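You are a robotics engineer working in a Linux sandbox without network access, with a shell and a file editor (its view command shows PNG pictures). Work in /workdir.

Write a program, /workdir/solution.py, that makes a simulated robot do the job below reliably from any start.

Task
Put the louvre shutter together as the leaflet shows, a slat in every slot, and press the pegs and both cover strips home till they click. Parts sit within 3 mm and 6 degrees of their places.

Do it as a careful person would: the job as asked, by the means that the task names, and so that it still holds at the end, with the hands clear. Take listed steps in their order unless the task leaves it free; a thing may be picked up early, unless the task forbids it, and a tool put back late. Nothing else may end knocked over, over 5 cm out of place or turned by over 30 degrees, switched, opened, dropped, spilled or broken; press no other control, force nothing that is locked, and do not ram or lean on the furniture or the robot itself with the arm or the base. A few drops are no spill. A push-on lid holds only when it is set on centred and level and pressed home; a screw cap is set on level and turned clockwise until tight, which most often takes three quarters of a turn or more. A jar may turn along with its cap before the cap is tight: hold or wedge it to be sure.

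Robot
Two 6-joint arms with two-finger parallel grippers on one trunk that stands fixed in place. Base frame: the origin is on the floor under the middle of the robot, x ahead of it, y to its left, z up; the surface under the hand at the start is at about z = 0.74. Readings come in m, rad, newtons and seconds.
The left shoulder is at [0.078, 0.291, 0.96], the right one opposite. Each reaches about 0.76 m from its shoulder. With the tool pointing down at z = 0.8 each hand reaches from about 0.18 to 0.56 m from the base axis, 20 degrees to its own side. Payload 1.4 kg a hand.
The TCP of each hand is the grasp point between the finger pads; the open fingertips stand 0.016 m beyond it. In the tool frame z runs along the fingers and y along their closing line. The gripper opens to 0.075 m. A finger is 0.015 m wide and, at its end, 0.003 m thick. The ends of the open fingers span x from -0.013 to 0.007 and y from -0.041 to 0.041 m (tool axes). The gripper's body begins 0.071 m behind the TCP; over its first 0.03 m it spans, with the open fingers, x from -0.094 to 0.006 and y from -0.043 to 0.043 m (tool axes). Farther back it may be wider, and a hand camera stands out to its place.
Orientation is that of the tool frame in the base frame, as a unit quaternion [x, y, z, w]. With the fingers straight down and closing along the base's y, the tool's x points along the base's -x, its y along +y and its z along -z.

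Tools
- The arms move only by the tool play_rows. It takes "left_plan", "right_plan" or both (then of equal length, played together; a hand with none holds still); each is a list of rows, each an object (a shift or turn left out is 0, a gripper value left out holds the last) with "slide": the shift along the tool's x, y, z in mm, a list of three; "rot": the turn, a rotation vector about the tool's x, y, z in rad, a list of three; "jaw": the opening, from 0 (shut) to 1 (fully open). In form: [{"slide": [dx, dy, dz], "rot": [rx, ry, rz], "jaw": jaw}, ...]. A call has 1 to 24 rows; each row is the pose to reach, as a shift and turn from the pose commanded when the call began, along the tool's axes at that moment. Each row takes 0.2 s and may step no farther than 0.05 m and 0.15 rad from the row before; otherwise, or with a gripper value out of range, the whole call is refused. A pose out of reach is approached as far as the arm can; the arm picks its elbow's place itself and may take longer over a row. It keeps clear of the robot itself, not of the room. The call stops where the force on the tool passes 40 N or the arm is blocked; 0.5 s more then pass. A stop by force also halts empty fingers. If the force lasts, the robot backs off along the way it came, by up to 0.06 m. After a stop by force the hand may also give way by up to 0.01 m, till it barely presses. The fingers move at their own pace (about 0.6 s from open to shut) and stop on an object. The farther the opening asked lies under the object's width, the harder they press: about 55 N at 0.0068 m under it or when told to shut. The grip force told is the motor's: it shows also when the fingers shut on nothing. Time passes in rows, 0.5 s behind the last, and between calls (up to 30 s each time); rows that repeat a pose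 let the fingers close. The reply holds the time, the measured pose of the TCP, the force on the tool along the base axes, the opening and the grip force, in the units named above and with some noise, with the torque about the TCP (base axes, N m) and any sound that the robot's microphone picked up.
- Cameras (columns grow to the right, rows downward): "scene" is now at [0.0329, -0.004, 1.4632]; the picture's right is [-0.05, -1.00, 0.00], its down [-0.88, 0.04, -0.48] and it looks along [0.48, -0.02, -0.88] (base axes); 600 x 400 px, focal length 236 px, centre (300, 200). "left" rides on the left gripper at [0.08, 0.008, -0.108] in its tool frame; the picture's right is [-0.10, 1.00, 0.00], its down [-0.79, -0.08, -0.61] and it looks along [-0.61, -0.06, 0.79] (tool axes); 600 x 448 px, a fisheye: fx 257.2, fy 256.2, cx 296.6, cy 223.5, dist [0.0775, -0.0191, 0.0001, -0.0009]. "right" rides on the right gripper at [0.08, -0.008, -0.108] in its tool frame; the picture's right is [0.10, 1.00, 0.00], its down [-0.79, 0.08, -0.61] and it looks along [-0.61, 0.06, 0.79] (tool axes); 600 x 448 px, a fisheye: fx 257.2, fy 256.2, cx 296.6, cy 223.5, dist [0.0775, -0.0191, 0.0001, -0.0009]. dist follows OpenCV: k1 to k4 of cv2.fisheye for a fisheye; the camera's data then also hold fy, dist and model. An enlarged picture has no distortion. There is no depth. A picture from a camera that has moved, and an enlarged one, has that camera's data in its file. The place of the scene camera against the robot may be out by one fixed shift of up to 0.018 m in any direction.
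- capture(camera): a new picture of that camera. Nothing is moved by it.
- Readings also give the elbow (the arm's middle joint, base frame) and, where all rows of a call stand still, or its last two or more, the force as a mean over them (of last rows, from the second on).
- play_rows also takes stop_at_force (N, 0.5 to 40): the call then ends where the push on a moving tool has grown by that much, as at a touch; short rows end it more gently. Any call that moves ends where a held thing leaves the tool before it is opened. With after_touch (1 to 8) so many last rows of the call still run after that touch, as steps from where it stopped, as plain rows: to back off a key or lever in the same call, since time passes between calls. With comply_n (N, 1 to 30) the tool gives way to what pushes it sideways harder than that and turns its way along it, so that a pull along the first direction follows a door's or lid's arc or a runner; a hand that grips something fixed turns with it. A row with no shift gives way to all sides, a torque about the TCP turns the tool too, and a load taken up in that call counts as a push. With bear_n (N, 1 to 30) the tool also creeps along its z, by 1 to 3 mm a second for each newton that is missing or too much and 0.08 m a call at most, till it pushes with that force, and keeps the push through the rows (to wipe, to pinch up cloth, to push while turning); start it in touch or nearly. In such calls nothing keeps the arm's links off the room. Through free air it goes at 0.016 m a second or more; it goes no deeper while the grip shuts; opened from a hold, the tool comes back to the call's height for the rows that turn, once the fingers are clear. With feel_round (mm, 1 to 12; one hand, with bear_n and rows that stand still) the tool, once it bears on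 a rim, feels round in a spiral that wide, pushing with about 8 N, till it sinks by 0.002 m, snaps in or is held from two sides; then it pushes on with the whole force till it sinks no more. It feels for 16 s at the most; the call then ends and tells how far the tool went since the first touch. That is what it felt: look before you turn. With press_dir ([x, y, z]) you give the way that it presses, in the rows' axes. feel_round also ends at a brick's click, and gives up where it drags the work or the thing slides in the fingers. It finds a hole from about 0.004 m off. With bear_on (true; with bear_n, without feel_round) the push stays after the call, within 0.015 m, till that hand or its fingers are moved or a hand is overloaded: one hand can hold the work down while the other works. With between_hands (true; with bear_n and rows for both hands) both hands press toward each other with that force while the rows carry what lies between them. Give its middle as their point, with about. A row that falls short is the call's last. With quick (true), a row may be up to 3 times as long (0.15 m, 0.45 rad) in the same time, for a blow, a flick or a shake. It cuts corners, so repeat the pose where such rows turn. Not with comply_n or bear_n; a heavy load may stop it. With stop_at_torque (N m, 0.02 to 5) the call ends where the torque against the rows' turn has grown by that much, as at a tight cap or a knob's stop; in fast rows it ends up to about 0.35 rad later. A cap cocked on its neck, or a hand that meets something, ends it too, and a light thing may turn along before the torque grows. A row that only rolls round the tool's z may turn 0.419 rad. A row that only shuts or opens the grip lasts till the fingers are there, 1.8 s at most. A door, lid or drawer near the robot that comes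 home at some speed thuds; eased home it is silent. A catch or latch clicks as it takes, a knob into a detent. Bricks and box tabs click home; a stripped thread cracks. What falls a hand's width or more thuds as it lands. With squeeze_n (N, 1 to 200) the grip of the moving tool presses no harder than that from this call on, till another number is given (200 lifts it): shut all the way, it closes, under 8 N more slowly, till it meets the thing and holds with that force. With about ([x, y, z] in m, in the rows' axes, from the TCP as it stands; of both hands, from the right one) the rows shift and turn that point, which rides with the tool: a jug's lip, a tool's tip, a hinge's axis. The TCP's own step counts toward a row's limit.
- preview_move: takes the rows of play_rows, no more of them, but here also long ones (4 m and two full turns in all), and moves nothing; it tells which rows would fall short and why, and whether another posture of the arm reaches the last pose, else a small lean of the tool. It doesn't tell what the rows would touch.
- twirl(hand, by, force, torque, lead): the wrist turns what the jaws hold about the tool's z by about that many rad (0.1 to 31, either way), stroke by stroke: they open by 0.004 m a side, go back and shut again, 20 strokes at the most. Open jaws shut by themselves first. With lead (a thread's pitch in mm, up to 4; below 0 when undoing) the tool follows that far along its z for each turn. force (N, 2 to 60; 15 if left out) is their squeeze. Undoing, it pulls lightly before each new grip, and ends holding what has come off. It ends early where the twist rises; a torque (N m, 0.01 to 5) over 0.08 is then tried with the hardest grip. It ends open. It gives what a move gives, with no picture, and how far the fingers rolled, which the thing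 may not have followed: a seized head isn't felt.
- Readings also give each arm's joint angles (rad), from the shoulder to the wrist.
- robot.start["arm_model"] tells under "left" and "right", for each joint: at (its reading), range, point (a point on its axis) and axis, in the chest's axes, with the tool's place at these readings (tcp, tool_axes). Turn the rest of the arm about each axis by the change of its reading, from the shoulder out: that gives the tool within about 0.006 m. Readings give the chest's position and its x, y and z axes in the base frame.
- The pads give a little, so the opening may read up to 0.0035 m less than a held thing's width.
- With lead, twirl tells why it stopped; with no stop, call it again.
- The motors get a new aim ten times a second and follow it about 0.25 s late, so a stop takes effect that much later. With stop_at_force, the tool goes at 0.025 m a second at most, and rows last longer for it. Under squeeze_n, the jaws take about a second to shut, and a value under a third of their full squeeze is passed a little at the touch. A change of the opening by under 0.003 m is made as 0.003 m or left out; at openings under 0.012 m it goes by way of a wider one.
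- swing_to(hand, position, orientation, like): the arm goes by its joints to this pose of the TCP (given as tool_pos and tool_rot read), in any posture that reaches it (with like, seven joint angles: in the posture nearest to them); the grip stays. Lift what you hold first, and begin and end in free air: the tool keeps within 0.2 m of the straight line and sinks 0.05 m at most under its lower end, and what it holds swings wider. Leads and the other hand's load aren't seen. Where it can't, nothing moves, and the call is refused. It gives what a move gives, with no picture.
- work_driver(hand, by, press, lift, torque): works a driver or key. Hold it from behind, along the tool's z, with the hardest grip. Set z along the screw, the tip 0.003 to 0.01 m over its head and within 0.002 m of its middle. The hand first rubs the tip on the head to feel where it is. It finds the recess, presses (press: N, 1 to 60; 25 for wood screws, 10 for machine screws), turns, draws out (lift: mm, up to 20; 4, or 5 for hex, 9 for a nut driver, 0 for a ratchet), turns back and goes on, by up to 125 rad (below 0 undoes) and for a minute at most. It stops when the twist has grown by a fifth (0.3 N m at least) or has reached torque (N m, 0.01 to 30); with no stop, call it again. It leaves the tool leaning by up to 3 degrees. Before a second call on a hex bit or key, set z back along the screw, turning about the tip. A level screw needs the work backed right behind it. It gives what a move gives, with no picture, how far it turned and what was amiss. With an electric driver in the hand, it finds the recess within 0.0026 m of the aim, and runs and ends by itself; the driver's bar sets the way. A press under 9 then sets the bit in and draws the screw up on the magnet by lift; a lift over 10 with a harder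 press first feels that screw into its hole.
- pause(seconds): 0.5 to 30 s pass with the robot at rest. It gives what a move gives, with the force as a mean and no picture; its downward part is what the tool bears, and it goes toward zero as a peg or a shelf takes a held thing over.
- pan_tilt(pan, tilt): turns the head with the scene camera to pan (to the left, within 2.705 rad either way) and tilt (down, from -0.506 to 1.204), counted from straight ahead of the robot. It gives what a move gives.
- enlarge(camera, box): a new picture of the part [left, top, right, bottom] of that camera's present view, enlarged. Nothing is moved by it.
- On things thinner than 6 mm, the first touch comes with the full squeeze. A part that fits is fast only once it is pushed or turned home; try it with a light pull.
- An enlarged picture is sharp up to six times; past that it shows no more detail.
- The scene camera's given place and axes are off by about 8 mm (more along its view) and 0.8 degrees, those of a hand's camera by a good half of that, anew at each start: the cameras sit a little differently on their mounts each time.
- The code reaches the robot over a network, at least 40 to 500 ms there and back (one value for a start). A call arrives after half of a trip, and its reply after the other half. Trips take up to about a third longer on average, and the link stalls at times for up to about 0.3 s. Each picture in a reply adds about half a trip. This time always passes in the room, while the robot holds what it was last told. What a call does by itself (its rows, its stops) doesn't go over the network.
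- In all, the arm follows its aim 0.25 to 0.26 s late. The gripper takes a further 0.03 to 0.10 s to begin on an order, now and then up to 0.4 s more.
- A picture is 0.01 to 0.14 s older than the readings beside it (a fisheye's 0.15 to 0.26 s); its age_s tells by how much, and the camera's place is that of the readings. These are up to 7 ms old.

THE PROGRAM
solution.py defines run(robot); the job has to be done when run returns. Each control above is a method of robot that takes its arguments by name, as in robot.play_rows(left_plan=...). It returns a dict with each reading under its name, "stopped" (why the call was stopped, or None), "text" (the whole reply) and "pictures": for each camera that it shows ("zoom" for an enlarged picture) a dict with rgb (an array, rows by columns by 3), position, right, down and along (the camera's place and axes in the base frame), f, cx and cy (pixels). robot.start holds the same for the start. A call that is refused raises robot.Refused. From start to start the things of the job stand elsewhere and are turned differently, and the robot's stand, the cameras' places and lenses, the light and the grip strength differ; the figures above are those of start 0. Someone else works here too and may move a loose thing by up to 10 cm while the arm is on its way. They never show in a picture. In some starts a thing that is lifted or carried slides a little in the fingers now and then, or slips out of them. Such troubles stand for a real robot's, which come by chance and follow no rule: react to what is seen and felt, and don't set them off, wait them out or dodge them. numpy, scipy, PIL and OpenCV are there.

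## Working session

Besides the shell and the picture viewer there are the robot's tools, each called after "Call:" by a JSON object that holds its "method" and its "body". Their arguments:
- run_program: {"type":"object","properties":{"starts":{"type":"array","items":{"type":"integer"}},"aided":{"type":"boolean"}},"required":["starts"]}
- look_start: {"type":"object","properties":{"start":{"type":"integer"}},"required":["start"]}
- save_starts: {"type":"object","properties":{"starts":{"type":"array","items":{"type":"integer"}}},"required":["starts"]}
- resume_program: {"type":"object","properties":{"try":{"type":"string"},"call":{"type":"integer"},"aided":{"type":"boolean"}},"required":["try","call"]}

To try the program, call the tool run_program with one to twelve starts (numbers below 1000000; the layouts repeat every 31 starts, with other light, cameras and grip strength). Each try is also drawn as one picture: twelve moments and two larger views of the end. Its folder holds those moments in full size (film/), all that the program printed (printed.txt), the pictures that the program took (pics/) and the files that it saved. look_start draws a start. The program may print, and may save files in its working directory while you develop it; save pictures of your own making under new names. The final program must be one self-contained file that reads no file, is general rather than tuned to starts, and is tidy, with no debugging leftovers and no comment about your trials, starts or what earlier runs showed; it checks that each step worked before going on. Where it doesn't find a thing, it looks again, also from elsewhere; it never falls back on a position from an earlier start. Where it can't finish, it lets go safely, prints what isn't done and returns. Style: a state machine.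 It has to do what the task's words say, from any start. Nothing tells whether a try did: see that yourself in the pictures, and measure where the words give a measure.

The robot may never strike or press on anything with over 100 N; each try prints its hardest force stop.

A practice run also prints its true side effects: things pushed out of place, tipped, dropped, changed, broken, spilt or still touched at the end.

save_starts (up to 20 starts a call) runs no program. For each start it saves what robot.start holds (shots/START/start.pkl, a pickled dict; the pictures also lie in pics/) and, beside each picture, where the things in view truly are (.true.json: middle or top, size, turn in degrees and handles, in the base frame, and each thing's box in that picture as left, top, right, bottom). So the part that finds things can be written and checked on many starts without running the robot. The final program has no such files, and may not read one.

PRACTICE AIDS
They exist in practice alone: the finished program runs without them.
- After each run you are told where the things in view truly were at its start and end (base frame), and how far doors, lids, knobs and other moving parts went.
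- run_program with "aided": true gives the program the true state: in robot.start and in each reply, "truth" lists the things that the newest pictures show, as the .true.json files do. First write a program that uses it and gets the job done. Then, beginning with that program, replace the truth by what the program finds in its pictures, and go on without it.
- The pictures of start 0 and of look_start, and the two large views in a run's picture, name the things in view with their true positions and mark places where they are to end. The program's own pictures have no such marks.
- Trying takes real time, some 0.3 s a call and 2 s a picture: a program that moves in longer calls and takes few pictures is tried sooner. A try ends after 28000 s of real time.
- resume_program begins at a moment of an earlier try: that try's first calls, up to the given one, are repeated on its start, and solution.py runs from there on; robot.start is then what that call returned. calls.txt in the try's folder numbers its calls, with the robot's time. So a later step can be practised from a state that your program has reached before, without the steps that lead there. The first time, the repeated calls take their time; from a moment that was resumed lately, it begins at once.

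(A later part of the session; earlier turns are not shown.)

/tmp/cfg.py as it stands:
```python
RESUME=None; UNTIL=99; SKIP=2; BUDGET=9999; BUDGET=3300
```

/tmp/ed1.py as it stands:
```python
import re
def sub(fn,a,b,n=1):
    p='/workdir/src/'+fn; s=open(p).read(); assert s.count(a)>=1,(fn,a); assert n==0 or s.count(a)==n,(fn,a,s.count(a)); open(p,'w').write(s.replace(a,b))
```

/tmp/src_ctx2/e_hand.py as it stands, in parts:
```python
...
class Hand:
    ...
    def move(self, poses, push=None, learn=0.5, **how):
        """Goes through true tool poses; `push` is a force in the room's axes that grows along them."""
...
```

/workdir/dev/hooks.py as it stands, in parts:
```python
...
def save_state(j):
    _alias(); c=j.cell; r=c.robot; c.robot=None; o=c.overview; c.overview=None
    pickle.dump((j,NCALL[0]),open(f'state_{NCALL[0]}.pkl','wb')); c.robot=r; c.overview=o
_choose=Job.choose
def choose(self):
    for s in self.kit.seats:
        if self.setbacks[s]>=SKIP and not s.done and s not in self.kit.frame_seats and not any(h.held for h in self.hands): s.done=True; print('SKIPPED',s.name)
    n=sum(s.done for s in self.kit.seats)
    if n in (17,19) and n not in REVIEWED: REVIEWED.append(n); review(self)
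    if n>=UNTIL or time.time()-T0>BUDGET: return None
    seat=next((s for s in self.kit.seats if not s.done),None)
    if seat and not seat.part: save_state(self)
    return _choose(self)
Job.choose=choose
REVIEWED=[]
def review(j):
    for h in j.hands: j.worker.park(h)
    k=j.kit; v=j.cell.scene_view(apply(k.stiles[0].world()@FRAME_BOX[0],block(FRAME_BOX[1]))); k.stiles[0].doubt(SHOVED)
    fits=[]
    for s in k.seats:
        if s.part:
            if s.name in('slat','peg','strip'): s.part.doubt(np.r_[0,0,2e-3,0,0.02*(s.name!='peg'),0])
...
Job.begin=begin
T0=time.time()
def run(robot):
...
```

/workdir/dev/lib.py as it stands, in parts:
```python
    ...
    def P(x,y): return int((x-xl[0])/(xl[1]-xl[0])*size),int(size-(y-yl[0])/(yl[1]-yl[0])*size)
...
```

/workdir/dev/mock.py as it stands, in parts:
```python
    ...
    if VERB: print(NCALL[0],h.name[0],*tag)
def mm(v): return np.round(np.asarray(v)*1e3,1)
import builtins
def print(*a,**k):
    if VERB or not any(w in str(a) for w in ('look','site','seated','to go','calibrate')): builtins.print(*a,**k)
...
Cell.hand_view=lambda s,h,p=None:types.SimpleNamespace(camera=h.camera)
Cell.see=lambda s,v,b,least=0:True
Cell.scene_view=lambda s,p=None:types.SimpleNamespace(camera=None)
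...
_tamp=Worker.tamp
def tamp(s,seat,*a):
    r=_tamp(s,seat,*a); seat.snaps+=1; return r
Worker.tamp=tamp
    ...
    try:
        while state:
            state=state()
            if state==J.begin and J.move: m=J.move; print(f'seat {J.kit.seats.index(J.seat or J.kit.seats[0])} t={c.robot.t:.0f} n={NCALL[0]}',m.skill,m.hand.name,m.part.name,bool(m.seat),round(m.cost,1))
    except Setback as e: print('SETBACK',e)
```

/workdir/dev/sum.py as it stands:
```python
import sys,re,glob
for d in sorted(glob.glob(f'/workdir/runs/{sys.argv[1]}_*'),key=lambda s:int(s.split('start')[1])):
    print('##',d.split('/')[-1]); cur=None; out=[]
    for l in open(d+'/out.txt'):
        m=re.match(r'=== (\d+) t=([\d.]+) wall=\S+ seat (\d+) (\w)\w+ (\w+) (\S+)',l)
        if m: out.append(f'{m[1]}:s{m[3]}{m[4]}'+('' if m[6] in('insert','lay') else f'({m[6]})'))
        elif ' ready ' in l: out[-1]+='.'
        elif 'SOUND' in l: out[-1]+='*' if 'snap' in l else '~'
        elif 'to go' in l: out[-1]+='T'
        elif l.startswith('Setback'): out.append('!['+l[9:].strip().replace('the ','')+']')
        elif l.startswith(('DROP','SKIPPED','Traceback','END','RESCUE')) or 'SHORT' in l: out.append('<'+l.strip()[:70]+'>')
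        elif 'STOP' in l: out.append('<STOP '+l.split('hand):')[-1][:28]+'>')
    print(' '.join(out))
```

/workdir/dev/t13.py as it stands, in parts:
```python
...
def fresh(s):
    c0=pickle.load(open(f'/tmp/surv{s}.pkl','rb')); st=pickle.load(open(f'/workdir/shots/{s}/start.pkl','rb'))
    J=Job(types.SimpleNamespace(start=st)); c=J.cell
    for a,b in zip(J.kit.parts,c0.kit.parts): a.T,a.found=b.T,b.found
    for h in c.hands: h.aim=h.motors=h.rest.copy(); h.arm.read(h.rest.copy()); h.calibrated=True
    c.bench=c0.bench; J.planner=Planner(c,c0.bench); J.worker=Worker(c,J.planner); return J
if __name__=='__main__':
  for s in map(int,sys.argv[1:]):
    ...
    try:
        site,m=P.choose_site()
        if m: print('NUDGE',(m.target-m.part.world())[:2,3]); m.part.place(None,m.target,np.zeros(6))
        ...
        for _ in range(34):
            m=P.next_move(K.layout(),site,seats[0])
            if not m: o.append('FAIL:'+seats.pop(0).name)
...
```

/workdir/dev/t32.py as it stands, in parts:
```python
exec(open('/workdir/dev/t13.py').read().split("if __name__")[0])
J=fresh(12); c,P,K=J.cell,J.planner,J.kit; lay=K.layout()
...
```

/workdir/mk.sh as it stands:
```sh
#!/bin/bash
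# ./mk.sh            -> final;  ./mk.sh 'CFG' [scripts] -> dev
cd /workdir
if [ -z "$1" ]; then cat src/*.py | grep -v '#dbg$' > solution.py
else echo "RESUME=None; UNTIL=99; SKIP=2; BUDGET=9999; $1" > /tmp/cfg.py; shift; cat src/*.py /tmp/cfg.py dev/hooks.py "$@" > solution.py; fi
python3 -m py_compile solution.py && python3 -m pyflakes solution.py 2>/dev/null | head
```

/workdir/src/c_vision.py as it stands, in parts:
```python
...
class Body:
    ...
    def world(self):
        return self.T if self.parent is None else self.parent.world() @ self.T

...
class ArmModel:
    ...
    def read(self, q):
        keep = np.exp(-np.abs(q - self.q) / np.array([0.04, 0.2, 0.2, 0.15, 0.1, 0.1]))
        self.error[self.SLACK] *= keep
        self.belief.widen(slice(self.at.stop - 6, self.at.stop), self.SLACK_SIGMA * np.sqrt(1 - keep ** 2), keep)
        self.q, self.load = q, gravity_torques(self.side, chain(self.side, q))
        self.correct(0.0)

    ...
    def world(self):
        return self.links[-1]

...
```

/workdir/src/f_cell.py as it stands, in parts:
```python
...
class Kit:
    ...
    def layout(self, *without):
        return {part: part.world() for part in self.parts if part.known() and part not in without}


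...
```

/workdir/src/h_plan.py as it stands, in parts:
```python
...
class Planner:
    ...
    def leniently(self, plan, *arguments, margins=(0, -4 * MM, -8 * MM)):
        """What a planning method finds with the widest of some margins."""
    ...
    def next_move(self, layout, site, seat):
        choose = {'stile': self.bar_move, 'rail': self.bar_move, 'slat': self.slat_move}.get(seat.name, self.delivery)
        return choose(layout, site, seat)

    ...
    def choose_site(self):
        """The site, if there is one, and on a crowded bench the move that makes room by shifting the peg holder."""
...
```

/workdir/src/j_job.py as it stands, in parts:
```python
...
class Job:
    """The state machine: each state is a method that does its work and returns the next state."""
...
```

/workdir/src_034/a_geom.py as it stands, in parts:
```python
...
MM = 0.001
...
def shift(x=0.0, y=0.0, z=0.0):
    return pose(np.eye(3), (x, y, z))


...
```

```bash
cd /workdir && cat > /tmp/e.py <<'EOF'
exec(open('/tmp/ed1.py').read())
import re
h=open('dev/hooks.py').read()
a=h.index('_choose=Job.choose'); b=h.index('T0=time.time()')
h=h[:a]+'''_choose=Job.choose
def choose(self):
    n=sum(s.done for s in self.kit.seats)
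    if n>=UNTIL or time.time()-T0>BUDGET: return None
    seat=next((s for s in self.kit.seats if not s.done),None)
    if seat and not seat.part: save_state(self)
    return _choose(self)
Job.choose=choose
_begin=Job.begin
def begin(self):
    m=self.move
    if m:
        g=m.grasp; extra=('roll',g.roll,'taken',mm(g.taken[:3,3]),'lean',np.round(g.taken[:2,2],2)) if g else ('held',)
        what='mend' if m.part.seat and m.skill=='insert' else m.skill+'!'*(m.skill=='lay' and not m.seat)
        print(f'=== {NCALL[0]} t={CALLS[-1]["r"]["time"] if CALLS else 0} wall={time.time()-T0:.0f} seat',self.kit.seats.index(self.seat or self.kit.seats[0]),m.hand.name,m.part.name,what,round(m.cost,1),*extra)
    return _begin(self)
Job.begin=begin
'''+h[b:]
open('dev/hooks.py','w').write(h)
m=open('dev/mock.py').read()
m=m.replace("""def tamp(s,seat,*a):
    r=_tamp(s,seat,*a); seat.snaps+=1; return r""","""def tamp(s,move,*a):
    r=_tamp(s,move,*a); move.seat.snaps+=move.seat.name!='slat'; return 0.0""")
m=m.replace("Cell.see=lambda s,v,b,least=0:True","Cell.see=lambda s,v,b,least=0:True")
m=m.replace("""        while state:
            state=state()""","""        while state:
            if state==J.review and '-r' in sys.argv and not J.findings['askew']: J.kit.stiles[1].T=J.kit.stiles[1].T@shift(0.003)
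            if state==J.square: J.kit.stiles[1].T=J.kit.stiles[1].T@shift(-0.003*0.9)
            state=state()""")
open('dev/mock.py','w').write(m)
t=open('dev/t13.py').read()
t=t.replace("site,m=P.choose_site()","site,m=P.leniently(P.choose_site,margins=(6*MM,0,-4*MM)) or (None,None)").replace("m=P.next_move(K.layout(),site,seats[0])","m=P.leniently(P.next_move,K.layout(),site,seats[0])")
t=t.replace("if __name__","def mm(v): return np.round(np.asarray(v)*1e3,1)\nif __name__")
open('dev/t13.py','w').write(t)
s=open('dev/sum.py').read()
s=s.replace("elif 'to go' in l: out[-1]+='T'","elif 'REVIEW' in l: out.append('R'+l.split('racking')[1].split()[0])\n        elif 'MARGIN' in l: out.append('M'+l.split()[1])")
open('dev/sum.py','w').write(s)
EOF
python3 /tmp/e.py; ls /tmp/surv*.pkl | wc -l; (time python3 dev/mock.py 1 -r) 2>&1 | tail -60
```

```text
20
== start 1
SITE [36]
seat 0 t=0 n=0 rake right stile False 2.2
seat 0 t=18 n=7 lay right stile True 3.1
   inspect stile 0.0 0.0 0 0 0
seat 1 t=45 n=19 insert left rail True 1.4
brace 0.8 [-25.2   4.5  32. ]
   inspect rail 0.0 0.0 0 0 0
seat 2 t=94 n=42 insert right rail True 1.5
brace 0.9 [25.2  4.5 32. ]
   inspect rail 0.0 0.0 0 0 0
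seat 3 t=139 n=65 insert right stile True 2.1
brace 1.3 [ 3.3  8.3 33.6]
   inspect stile 0.0 0.0 0 0 0
seat 4 t=187 n=88 insert right peg True 0.9
   inspect peg 0.0 0.0 0 0 0
seat 4 t=231 n=107 tamp left peg True 0.3
seat 5 t=255 n=119 insert right peg True 1.6
   inspect peg 0.0 0.0 0 0 0
seat 5 t=289 n=136 tamp left peg True 0.5
seat 6 t=314 n=148 insert right peg True 0.8
   inspect peg 0.0 0.0 0 0 0
seat 6 t=352 n=166 tamp right peg True 0.3
seat 7 t=366 n=176 insert right peg True 0.9
   inspect peg 0.0 0.0 0 0 0
seat 7 t=392 n=192 tamp right peg True 0.4
seat 8 t=406 n=202 insert left slat True 1.9
   inspect slat 0.0 0.0 0 0 0
seat 9 t=442 n=217 insert left slat True 1.5
   inspect slat 0.0 0.0 0 0 0
seat 10 t=473 n=231 insert left slat True 1.3
   inspect slat 0.0 0.0 0 0 0
seat 11 t=504 n=245 insert left slat True 1.2
   inspect slat 0.0 0.0 0 0 0
seat 12 t=534 n=259 insert left slat True 1.2
   inspect slat 0.0 0.0 0 0 0
seat 13 t=565 n=273 insert left slat True 1.1
   inspect slat 0.0 0.0 0 0 0
seat 14 t=595 n=287 insert left slat True 1.1
   inspect slat 0.0 0.0 0 0 0
seat 15 t=625 n=301 insert left slat True 1.0
   inspect slat 0.0 0.0 0 0 0
seat 16 t=656 n=315 insert left slat True 1.0
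   inspect slat 20.2 0.0 0 0 0
seat 16 t=684 n=328 tamp left slat True 0.3
seat 17 t=699 n=337 square right peg True 0.8
   inspect slat 8.1 1.5 0 1 0
seat 16 t=719 n=345 tamp left slat True 0.4
seat 17 t=735 n=353 insert left strip True 1.5
   inspect strip 2.1 0.0 0 0 0
seat 17 t=759 n=364 tamp right strip True 0.3
seat 18 t=781 n=374 insert left strip True 1.7
   inspect strip 2.0 0.0 0 0 0
seat 18 t=811 n=387 tamp right strip True 0.5
The shutter is together.

real	0m32.779s
user	0m29.664s
sys	0m3.135s
```

```bash
cd /workdir && (OMP_NUM_THREADS=1 OPENBLAS_NUM_THREADS=1 python3 dev/t13.py 0 1 2 3 4 5 6 7 8 9 > /tmp/t13a.txt 2>&1 &  OMP_NUM_THREADS=1 OPENBLAS_NUM_THREADS=1 python3 dev/t13.py 18 10 11 12 13 14 15 16 17 19 > /tmp/t13b.txt 2>&1; wait); cat /tmp/t13a.txt /tmp/t13b.txt | grep -v '^site' | cut -c1-260
```

```text
== start 0 front 0.174 left 0.458
SITE [31]
Rst:3.4 Lra:1.7 Rra:1.2 Rst:1.9 Rpe:0.9 Rpe:1.4 Rpe:0.8 Rpe:0.8 Lsl:1.3 Lsl:1.2 Lsl:1.1 Lsl:1.1 Lsl:1.1 Lsl:1.0 Lsl:1.0 Lsl:1.0 Lsl:1.1 Lst:1.2 Lst:1.4 28s
== start 1 front 0.264 left 0.470
SITE [36]
Rst*rake(-40):2.2 Rst:3.1 Lra:1.4 Rra:1.5 Rst:2.1 Rpe:0.9 Rpe:1.6 Rpe:0.8 Rpe:0.9 Lsl:1.9 Lsl:1.5 Lsl:1.3 Lsl:1.2 Lsl:1.2 Lsl:1.1 Lsl:1.1 Lsl:1.0 Lsl:1.0 Lst:1.5 Lst:1.7 15s
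== start 2 front 0.222 left 0.490
SITE [34]
Rra*lay(279):2.5 Lst:2.5 Lra:1.6 Rra:1.2 Rst:2.6 Rpe:0.9 Rpe:1.7 Rpe:0.7 Rpe:0.9 Lsl:2.2 Lsl:1.7 Lsl:1.4 Lsl:1.2 Lsl:1.2 Lsl:1.1 Lsl:1.1 Lsl:1.0 Lsl:1.0 Lst:1.4 Lst:1.6 19s
== start 3 front 0.250 left 0.506
SITE [35]
Lst:1.4 Lra:2.2 Rra:3.0 Rst:2.3 Rpe:1.3 Rpe:2.2 Rpe:0.8 Rpe:1.0 Lsl*draw(-34):0.8 Lsl:1.8 Lsl*draw(34):0.8 Lsl:1.8 Lsl:1.4 Lsl:1.2 Lsl:1.1 Lsl:1.1 Lsl:1.1 Lsl:1.0 Lsl:1.0 Lst:1.3 Lst:1.4 16s
== start 4 front 0.298 left 0.500
SITE [42]
Rst*lay(317):3.5 Lst:1.7 Rra:5.2 Rra:1.7 Rst:2.3 Rpe:1.2 Rpe:2.3 Rpe:0.8 Rpe:1.0 Lsl*draw(-25):0.8 Lsl:1.9 Lsl:1.5 Lsl:1.3 Lsl:1.2 Lsl:1.2 Lsl:1.1 Lsl:1.1 Lsl:1.1 Lsl:1.0 Lst:1.4 Lst:1.7 26s
== start 5 front 0.306 left 0.502
SITE [38]
Rst:1.9 Lra:3.9 Rra:1.5 Rst:2.4 Rpe:1.2 Lpe:2.1 Rpe:0.8 Rpe:1.0 Lsl*draw(-35):0.8 Lsl:2.0 Lsl*draw(34):0.8 Lsl:1.9 Lsl:1.5 Lsl:1.3 Lsl:1.3 Lsl:1.2 Lsl:1.1 Lsl:1.1 Lsl:1.1 Lst:1.4 Lst:1.7 13s
== start 6 front 0.182 left 0.442
SITE [37]
Rst:1.4 Rra:4.5 Rra:1.4 Rst:3.0 Rpe:0.8 Rpe:1.0 Rpe:0.8 Rpe:0.9 Lsl:1.4 Lsl:1.3 Lsl:1.2 Lsl:1.1 Lsl:1.1 Lsl:1.0 Lsl:1.0 Lsl:1.0 Lsl:1.0 Lst:1.4 Lst:1.6 13s
== start 7 front 0.272 left 0.402
SITE [33]
Rst:1.2 Lra:3.3 Rra:1.3 Rst:2.2 Rpe:0.8 Rpe:1.4 Rpe:0.7 Rpe:0.8 Lsl:2.3 Lsl:1.7 Lsl:1.6 Lsl:1.4 Lsl:1.3 Lsl:1.2 Lsl:1.1 Lsl:1.1 Lsl:1.1 Lst:1.4 Lst:1.8 13s
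== start 8 front 0.226 left 0.458
SITE [31]
Rst:3.0 Lra:1.7 Rra:1.5 Rst:2.2 Rpe:0.9 Rpe:1.6 Rpe:0.7 Rpe:0.8 Lsl:1.7 Lsl:1.4 Lsl:1.2 Lsl:1.2 Lsl:1.1 Lsl:1.1 Lsl:1.0 Lsl:1.0 Lsl:1.0 Lst:1.3 Lst:1.5 10s
== start 9 front 0.320 left 0.456
SITE [47]
Lra*lay(-132):3.6 Rst:3.8 Lra:1.6 Rra:1.8 Rst*lay(-189):4.6 Rst:2.5 Rpe:1.0 Rpe:1.9 Rpe:0.8 Rpe:1.0 Lsl*draw(-65):0.8 Lsl:2.4 Lsl:1.7 Lsl*draw(64):0.8 Lsl:2.0 Lsl:1.6 Lsl:1.4 Lsl:1.3 Lsl:1.2 Lsl:1.2 Lsl:1.1 Lst:1.5 Lst:2.1 14s
== start 18 front 0.326 left 0.496
SITE [176, 176, 159, 157, 158]
SITE [176, 176, 56]
MARGIN 0.0 True
NUDGE [ 0.    -0.035]
Rst:2.0 Lra:1.7 Rra:3.6 Rst*lay(-184):4.2 Lst:2.4 Rpe:1.0 Rpe:2.3 Rpe:1.0 Rpe:2.3 Lsl*draw(-74):0.9 Lsl:2.2 Lsl:2.1 Lsl*draw(72):0.9 Lsl:2.2 Lsl:1.8 Lsl:1.6 Lsl:1.3 Lsl:1.2 Lsl:1.2 Lsl:1.1 Lst:1.6 Lst:2.0 115s
== start 10 front 0.310 left 0.490
SITE [45]
Rra*rake(-39):1.8 Rra*lay(-173):3.7 Rst:2.0 Lra:2.5 Rra:2.5 Rst:2.4 Rpe:1.5 Lpe:2.5 Rpe:0.8 Rpe:1.1 Lsl*draw(-115):0.8 Lsl:1.9 Lsl:1.4 Lsl:1.3 Lsl*draw(114):0.8 Lsl:1.9 Lsl:1.5 Lsl:1.3 Lsl:1.2 Lsl:1.2 Lsl:1.1 Lst:1.4 Lst:1.7 16s
== start 11 front 0.272 left 0.438
SITE [35]
Rst:2.7 Lra:1.7 Rra:1.6 Rst:2.5 Rpe:0.9 Rpe:1.7 Rpe:0.7 Rpe:1.0 Lsl:2.3 Lsl:1.8 Lsl:1.5 Lsl:1.4 Lsl:1.3 Lsl:1.2 Lsl:1.1 Lsl:1.1 Lsl:1.0 Lst:1.5 Lst:1.8 12s
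== start 12 front 0.330 left 0.502
SITE [61]
Rra*lay(-330):3.5 Rra*lay(-54):3.6 Rst*rake(-113):3.4 Rst:2.9 Rra:4.9 Rra:2.1 Rst*lay(-355):5.1 Lst:2.1 Rpe:1.0 Lpe:2.1 Rpe:0.9 Rpe:1.8 Lsl*draw(-45):0.8 Lsl:2.5 Lsl*draw(44):0.8 Lsl:2.3 Lsl:1.8 Lsl:1.4 Lsl:1.3 Lsl:1.2 Lsl:1.2 Lsl:1.1 Lsl:1.1 Lst:1.5 Lst:1.9 1
== start 13 front 0.284 left 0.384
SITE [155, 154, 156]
SITE [56]
MARGIN 0.0 True
Rra*rake(-30):3.3 Rra*lay(-284):2.7 Rst:1.9 Rra:4.6 Rra:3.8 Rst*lay(-377):4.4 Lst:2.0 Rpe:0.8 Rpe:1.4 Rpe:0.8 Rpe:1.3 Lsl*draw(-95):0.8 Lsl:2.1 Lsl:1.7 Lsl:1.5 Lsl*draw(94):0.8 Lsl:1.9 Lsl:1.4 Lsl:1.3 Lsl:1.2 Lsl:1.1 Lsl:1.1 Lst:1.6 Lst:6.0 90s
== start 14 front 0.302 left 0.410
SITE [48]
Rra*lay(366):2.8 Rst:2.8 Lra:2.0 Rra:2.2 Rst*lay(-392):4.9 Lst:1.9 Rpe:0.8 Rpe:1.7 Rpe:0.9 Rpe:1.8 Lsl*draw(-54):0.8 Lsl:2.1 Lsl:1.6 Lsl*draw(54):0.8 Lsl:2.0 Lsl:1.5 Lsl:1.3 Lsl:1.2 Lsl:1.1 Lsl:1.1 Lsl:1.0 Lst:1.7 Lst:1.9 14s
== start 15 front 0.330 left 0.438
SITE [57]
Rst*rake(-29):2.3 Rra*lay(109):3.3 Lra*lay(-263):3.7 Rst:2.9 Lra:1.5 Rra:2.2 Rst*lay(-327):4.7 Lst:2.4 Rpe:0.9 Rpe:1.9 Rpe:0.9 Rpe:1.8 Lsl*draw(-115):0.9 Lsl:2.5 Lsl:2.2 Lsl:1.8 Lsl*draw(113):0.9 Lsl:2.2 Lsl:1.7 Lsl:1.6 Lsl:1.4 Lsl:1.2 Lsl:1.2 Lst:1.6 Lst:2.1 
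== start 16 front 0.320 left 0.394
SITE [44]
Rst*rake(-39):1.8 Rra*lay(219):3.3 Rst:2.4 Lra:2.0 Rra:1.8 Rst:2.4 Rpe:0.9 Rpe:1.8 Rpe:0.8 Rpe:1.1 Lsl*draw(-105):0.9 Lsl:2.6 Lsl:2.1 Lsl:1.7 Lsl*draw(104):0.9 Lsl:2.1 Lsl:1.7 Lsl:1.5 Lsl:1.4 Lsl:1.3 Lsl:1.2 Lst:1.5 Lst:2.3 13s
== start 17 front 0.182 left 0.460
SITE [160, 160]
SITE [160, 160]
SITE [160, 159, 166]
MARGIN -4.0 True
MARGIN -8.0 False
Lst:1.5 Lra:2.0 Rra:1.3 FAIL:stile Rpe:1.0 Rpe:1.2 Rpe:0.8 Rpe:0.8 Lsl:1.3 Lsl:1.2 Lsl:1.2 Lsl:1.1 Lsl:1.1 Lsl:1.0 Lsl:1.0 Lsl:1.0 Lsl:1.0 Lst:1.5 Lst:1.7 107s
== start 19 front 0.202 left 0.438
SITE [30]
Rst:1.4 Lra:3.2 Rra:1.2 Rst:2.3 Rpe:0.9 Rpe:1.1 Rpe:0.7 Rpe:0.8 Lsl:1.4 Lsl:1.3 Lsl:1.2 Lsl:1.1 Lsl:1.1 Lsl:1.1 Lsl:1.0 Lsl:1.0 Lsl:1.0 Lst:1.3 Lst:1.6 13s
```

```bash
cd /workdir && cat > /tmp/x.py <<'EOF'
import sys; sys.argv=['x']
exec(open('/workdir/dev/t13.py').read().split("if __name__")[0])
J=fresh(17); print([(p.name,p.found,p.world()[:2,3].round(3)) for p in J.kit.bars])
EOF
python3 /tmp/x.py; head -30 runs/034_start17/out.txt | cut -c1-150; cat dev/t12.py
```

```text
[('stile', np.True_, array([0.394, 0.038])), ('stile', np.False_, array([ 0.701, -0.309])), ('rail', np.True_, array([ 0.442, -0.073])), ('rail', np.True_, array([ 0.388, -0.246]))]
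13 calibrate stile:0.79/366/25.8 rail:0.84/258/1.3 rail:0.67/161/1.9 stile:0.61/219/1.1
17 calibrate stile:0.87/356/10.5 stile:0.87/328/10.6 rail:0.88/256/0.2 rail:0.84/250/0.4
site [ 0.366 -0.124] 111 0.031 7.4 37.8
site [ 0.366 -0.092] 101 0.021 7.9 31.4
site [ 0.318 -0.06 ] 81 0.014 8.1 30.5
site [ 0.366 -0.156] 121 0.021 8.1 42.3
site [ 0.366 -0.06 ] -178 0.028 8.7 156.5
SITE [31]
=== 18 t=64.3 wall=269 seat 0 left stile lay 1.4 roll 0.0 taken [30.  0.  8.] lean [0. 0.]
20 l look stile:0.92/262/4.1
22 l look stile:0.94/226/0.7
23 l at grasp [-0.6 -0.7  0.   5.7  3.4 -8. ] F [ 0.9 -0.1 -0.1] w 47.9
27 l look held stile:0.90/153/1.0
29 l laid [-0.3  1.1  0.6 -3.3 -3.5 -2.5] F [-0.4 -0.4  2.2] w 35.7
33 l look stile:0.93/226/2.1
   inspect stile 0.0 0.0 0 0
=== 33 t=107.0 wall=333 seat 1 left rail insert 2.7 roll 0.0 taken [20. -0.  8.] lean [-0.25  0.  ]
35 l look rail:0.87/196/1.0
37 l look rail:0.84/186/1.4
38 l at grasp [-0.5 -0.5 -0.8  2.7 -2.8  0.1] F [-0.9 -0.8  1.1] w 47.6
[41] STOP stopped in row 5 (left hand): the held thing left the tool; the commanded pose is now the measured one
Setback: the left hand was stopped on its way
DROP rail [407.1  18.1 809.3]
=== 45 t=127.3 wall=376 seat 1 left rail insert 1.9 roll 0.0 taken [20. -0.  8.] lean [-0.25  0.  ]
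47 l look rail:0.85/192/0.4
49 l look rail:0.83/186/1.3
50 l at grasp [ 1.3  0.4  2.1 -0.5  5.6  8.5] F [-0.8  1.6  0.6] w 47.9
54 l look held rail:0.81/154/1.7 stile:0.91/154/1.0
brace 0.9 [-25.2   4.5  32. ]
56 r look stile:0.84/442/2.9
exec(open('/workdir/dev/lib.py').read())
class R: pass
def fake(s):
    old=s>=10
    L=log_of(s) if old else list(log_at(f'024_start{s}').values())
    r=R(); r.start=pickle.load(open(f'/workdir/shots/{s}/start.pkl','rb')); c=Cell(r); n=[0]
    for h in c.hands: h.read(L[0]['r'])
    def pic(cam,box=None):
        n[0]+=1
        if n[0]<=3: return L[n[0]-1]['pic']
        for l in ([] if old else L[3:]):
            if np.abs(np.array(l['box'])-box).max()<5: return l['pic']
        return L[1 if (box[0]+box[2])/2<(L[1]['box'][2]+L[2]['box'][0])/2 else 2]['pic']
    c.picture=pic; return L,c
if __name__=='__main__':
  for s in map(int,sys.argv[1:]):
    t=time.time(); L,c=fake(s); sv=Survey(c); k=c.kit
    print(s,[p.name for p in k.parts if not p.known()],k.holder.T[:2,3],f'{time.time()-t:.0f}s',flush=True)
    c.picture=None; c.robot=None; c.overview=None; c.bench=sv.bench
    pickle.dump(c,open(f'/tmp/surv{s}.pkl','wb'))
```

```bash
cd /workdir && ls runs | tail -30 | tr '\n' ' '; ./mk.sh 'BUDGET=3300'
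```

```text
029_start6 029_start7 029_start8 030_start3 030_start8 031_start3 032_start0 032_start1 032_start19 032_start2 032_start4 032_start5 032_start6 032_start7 033_start10 033_start5 033_start7 033_start9 034_start1 034_start10 034_start11 034_start12 034_start13 034_start14 034_start15 034_start16 034_start17 034_start18 034_start19 034_start6 
```

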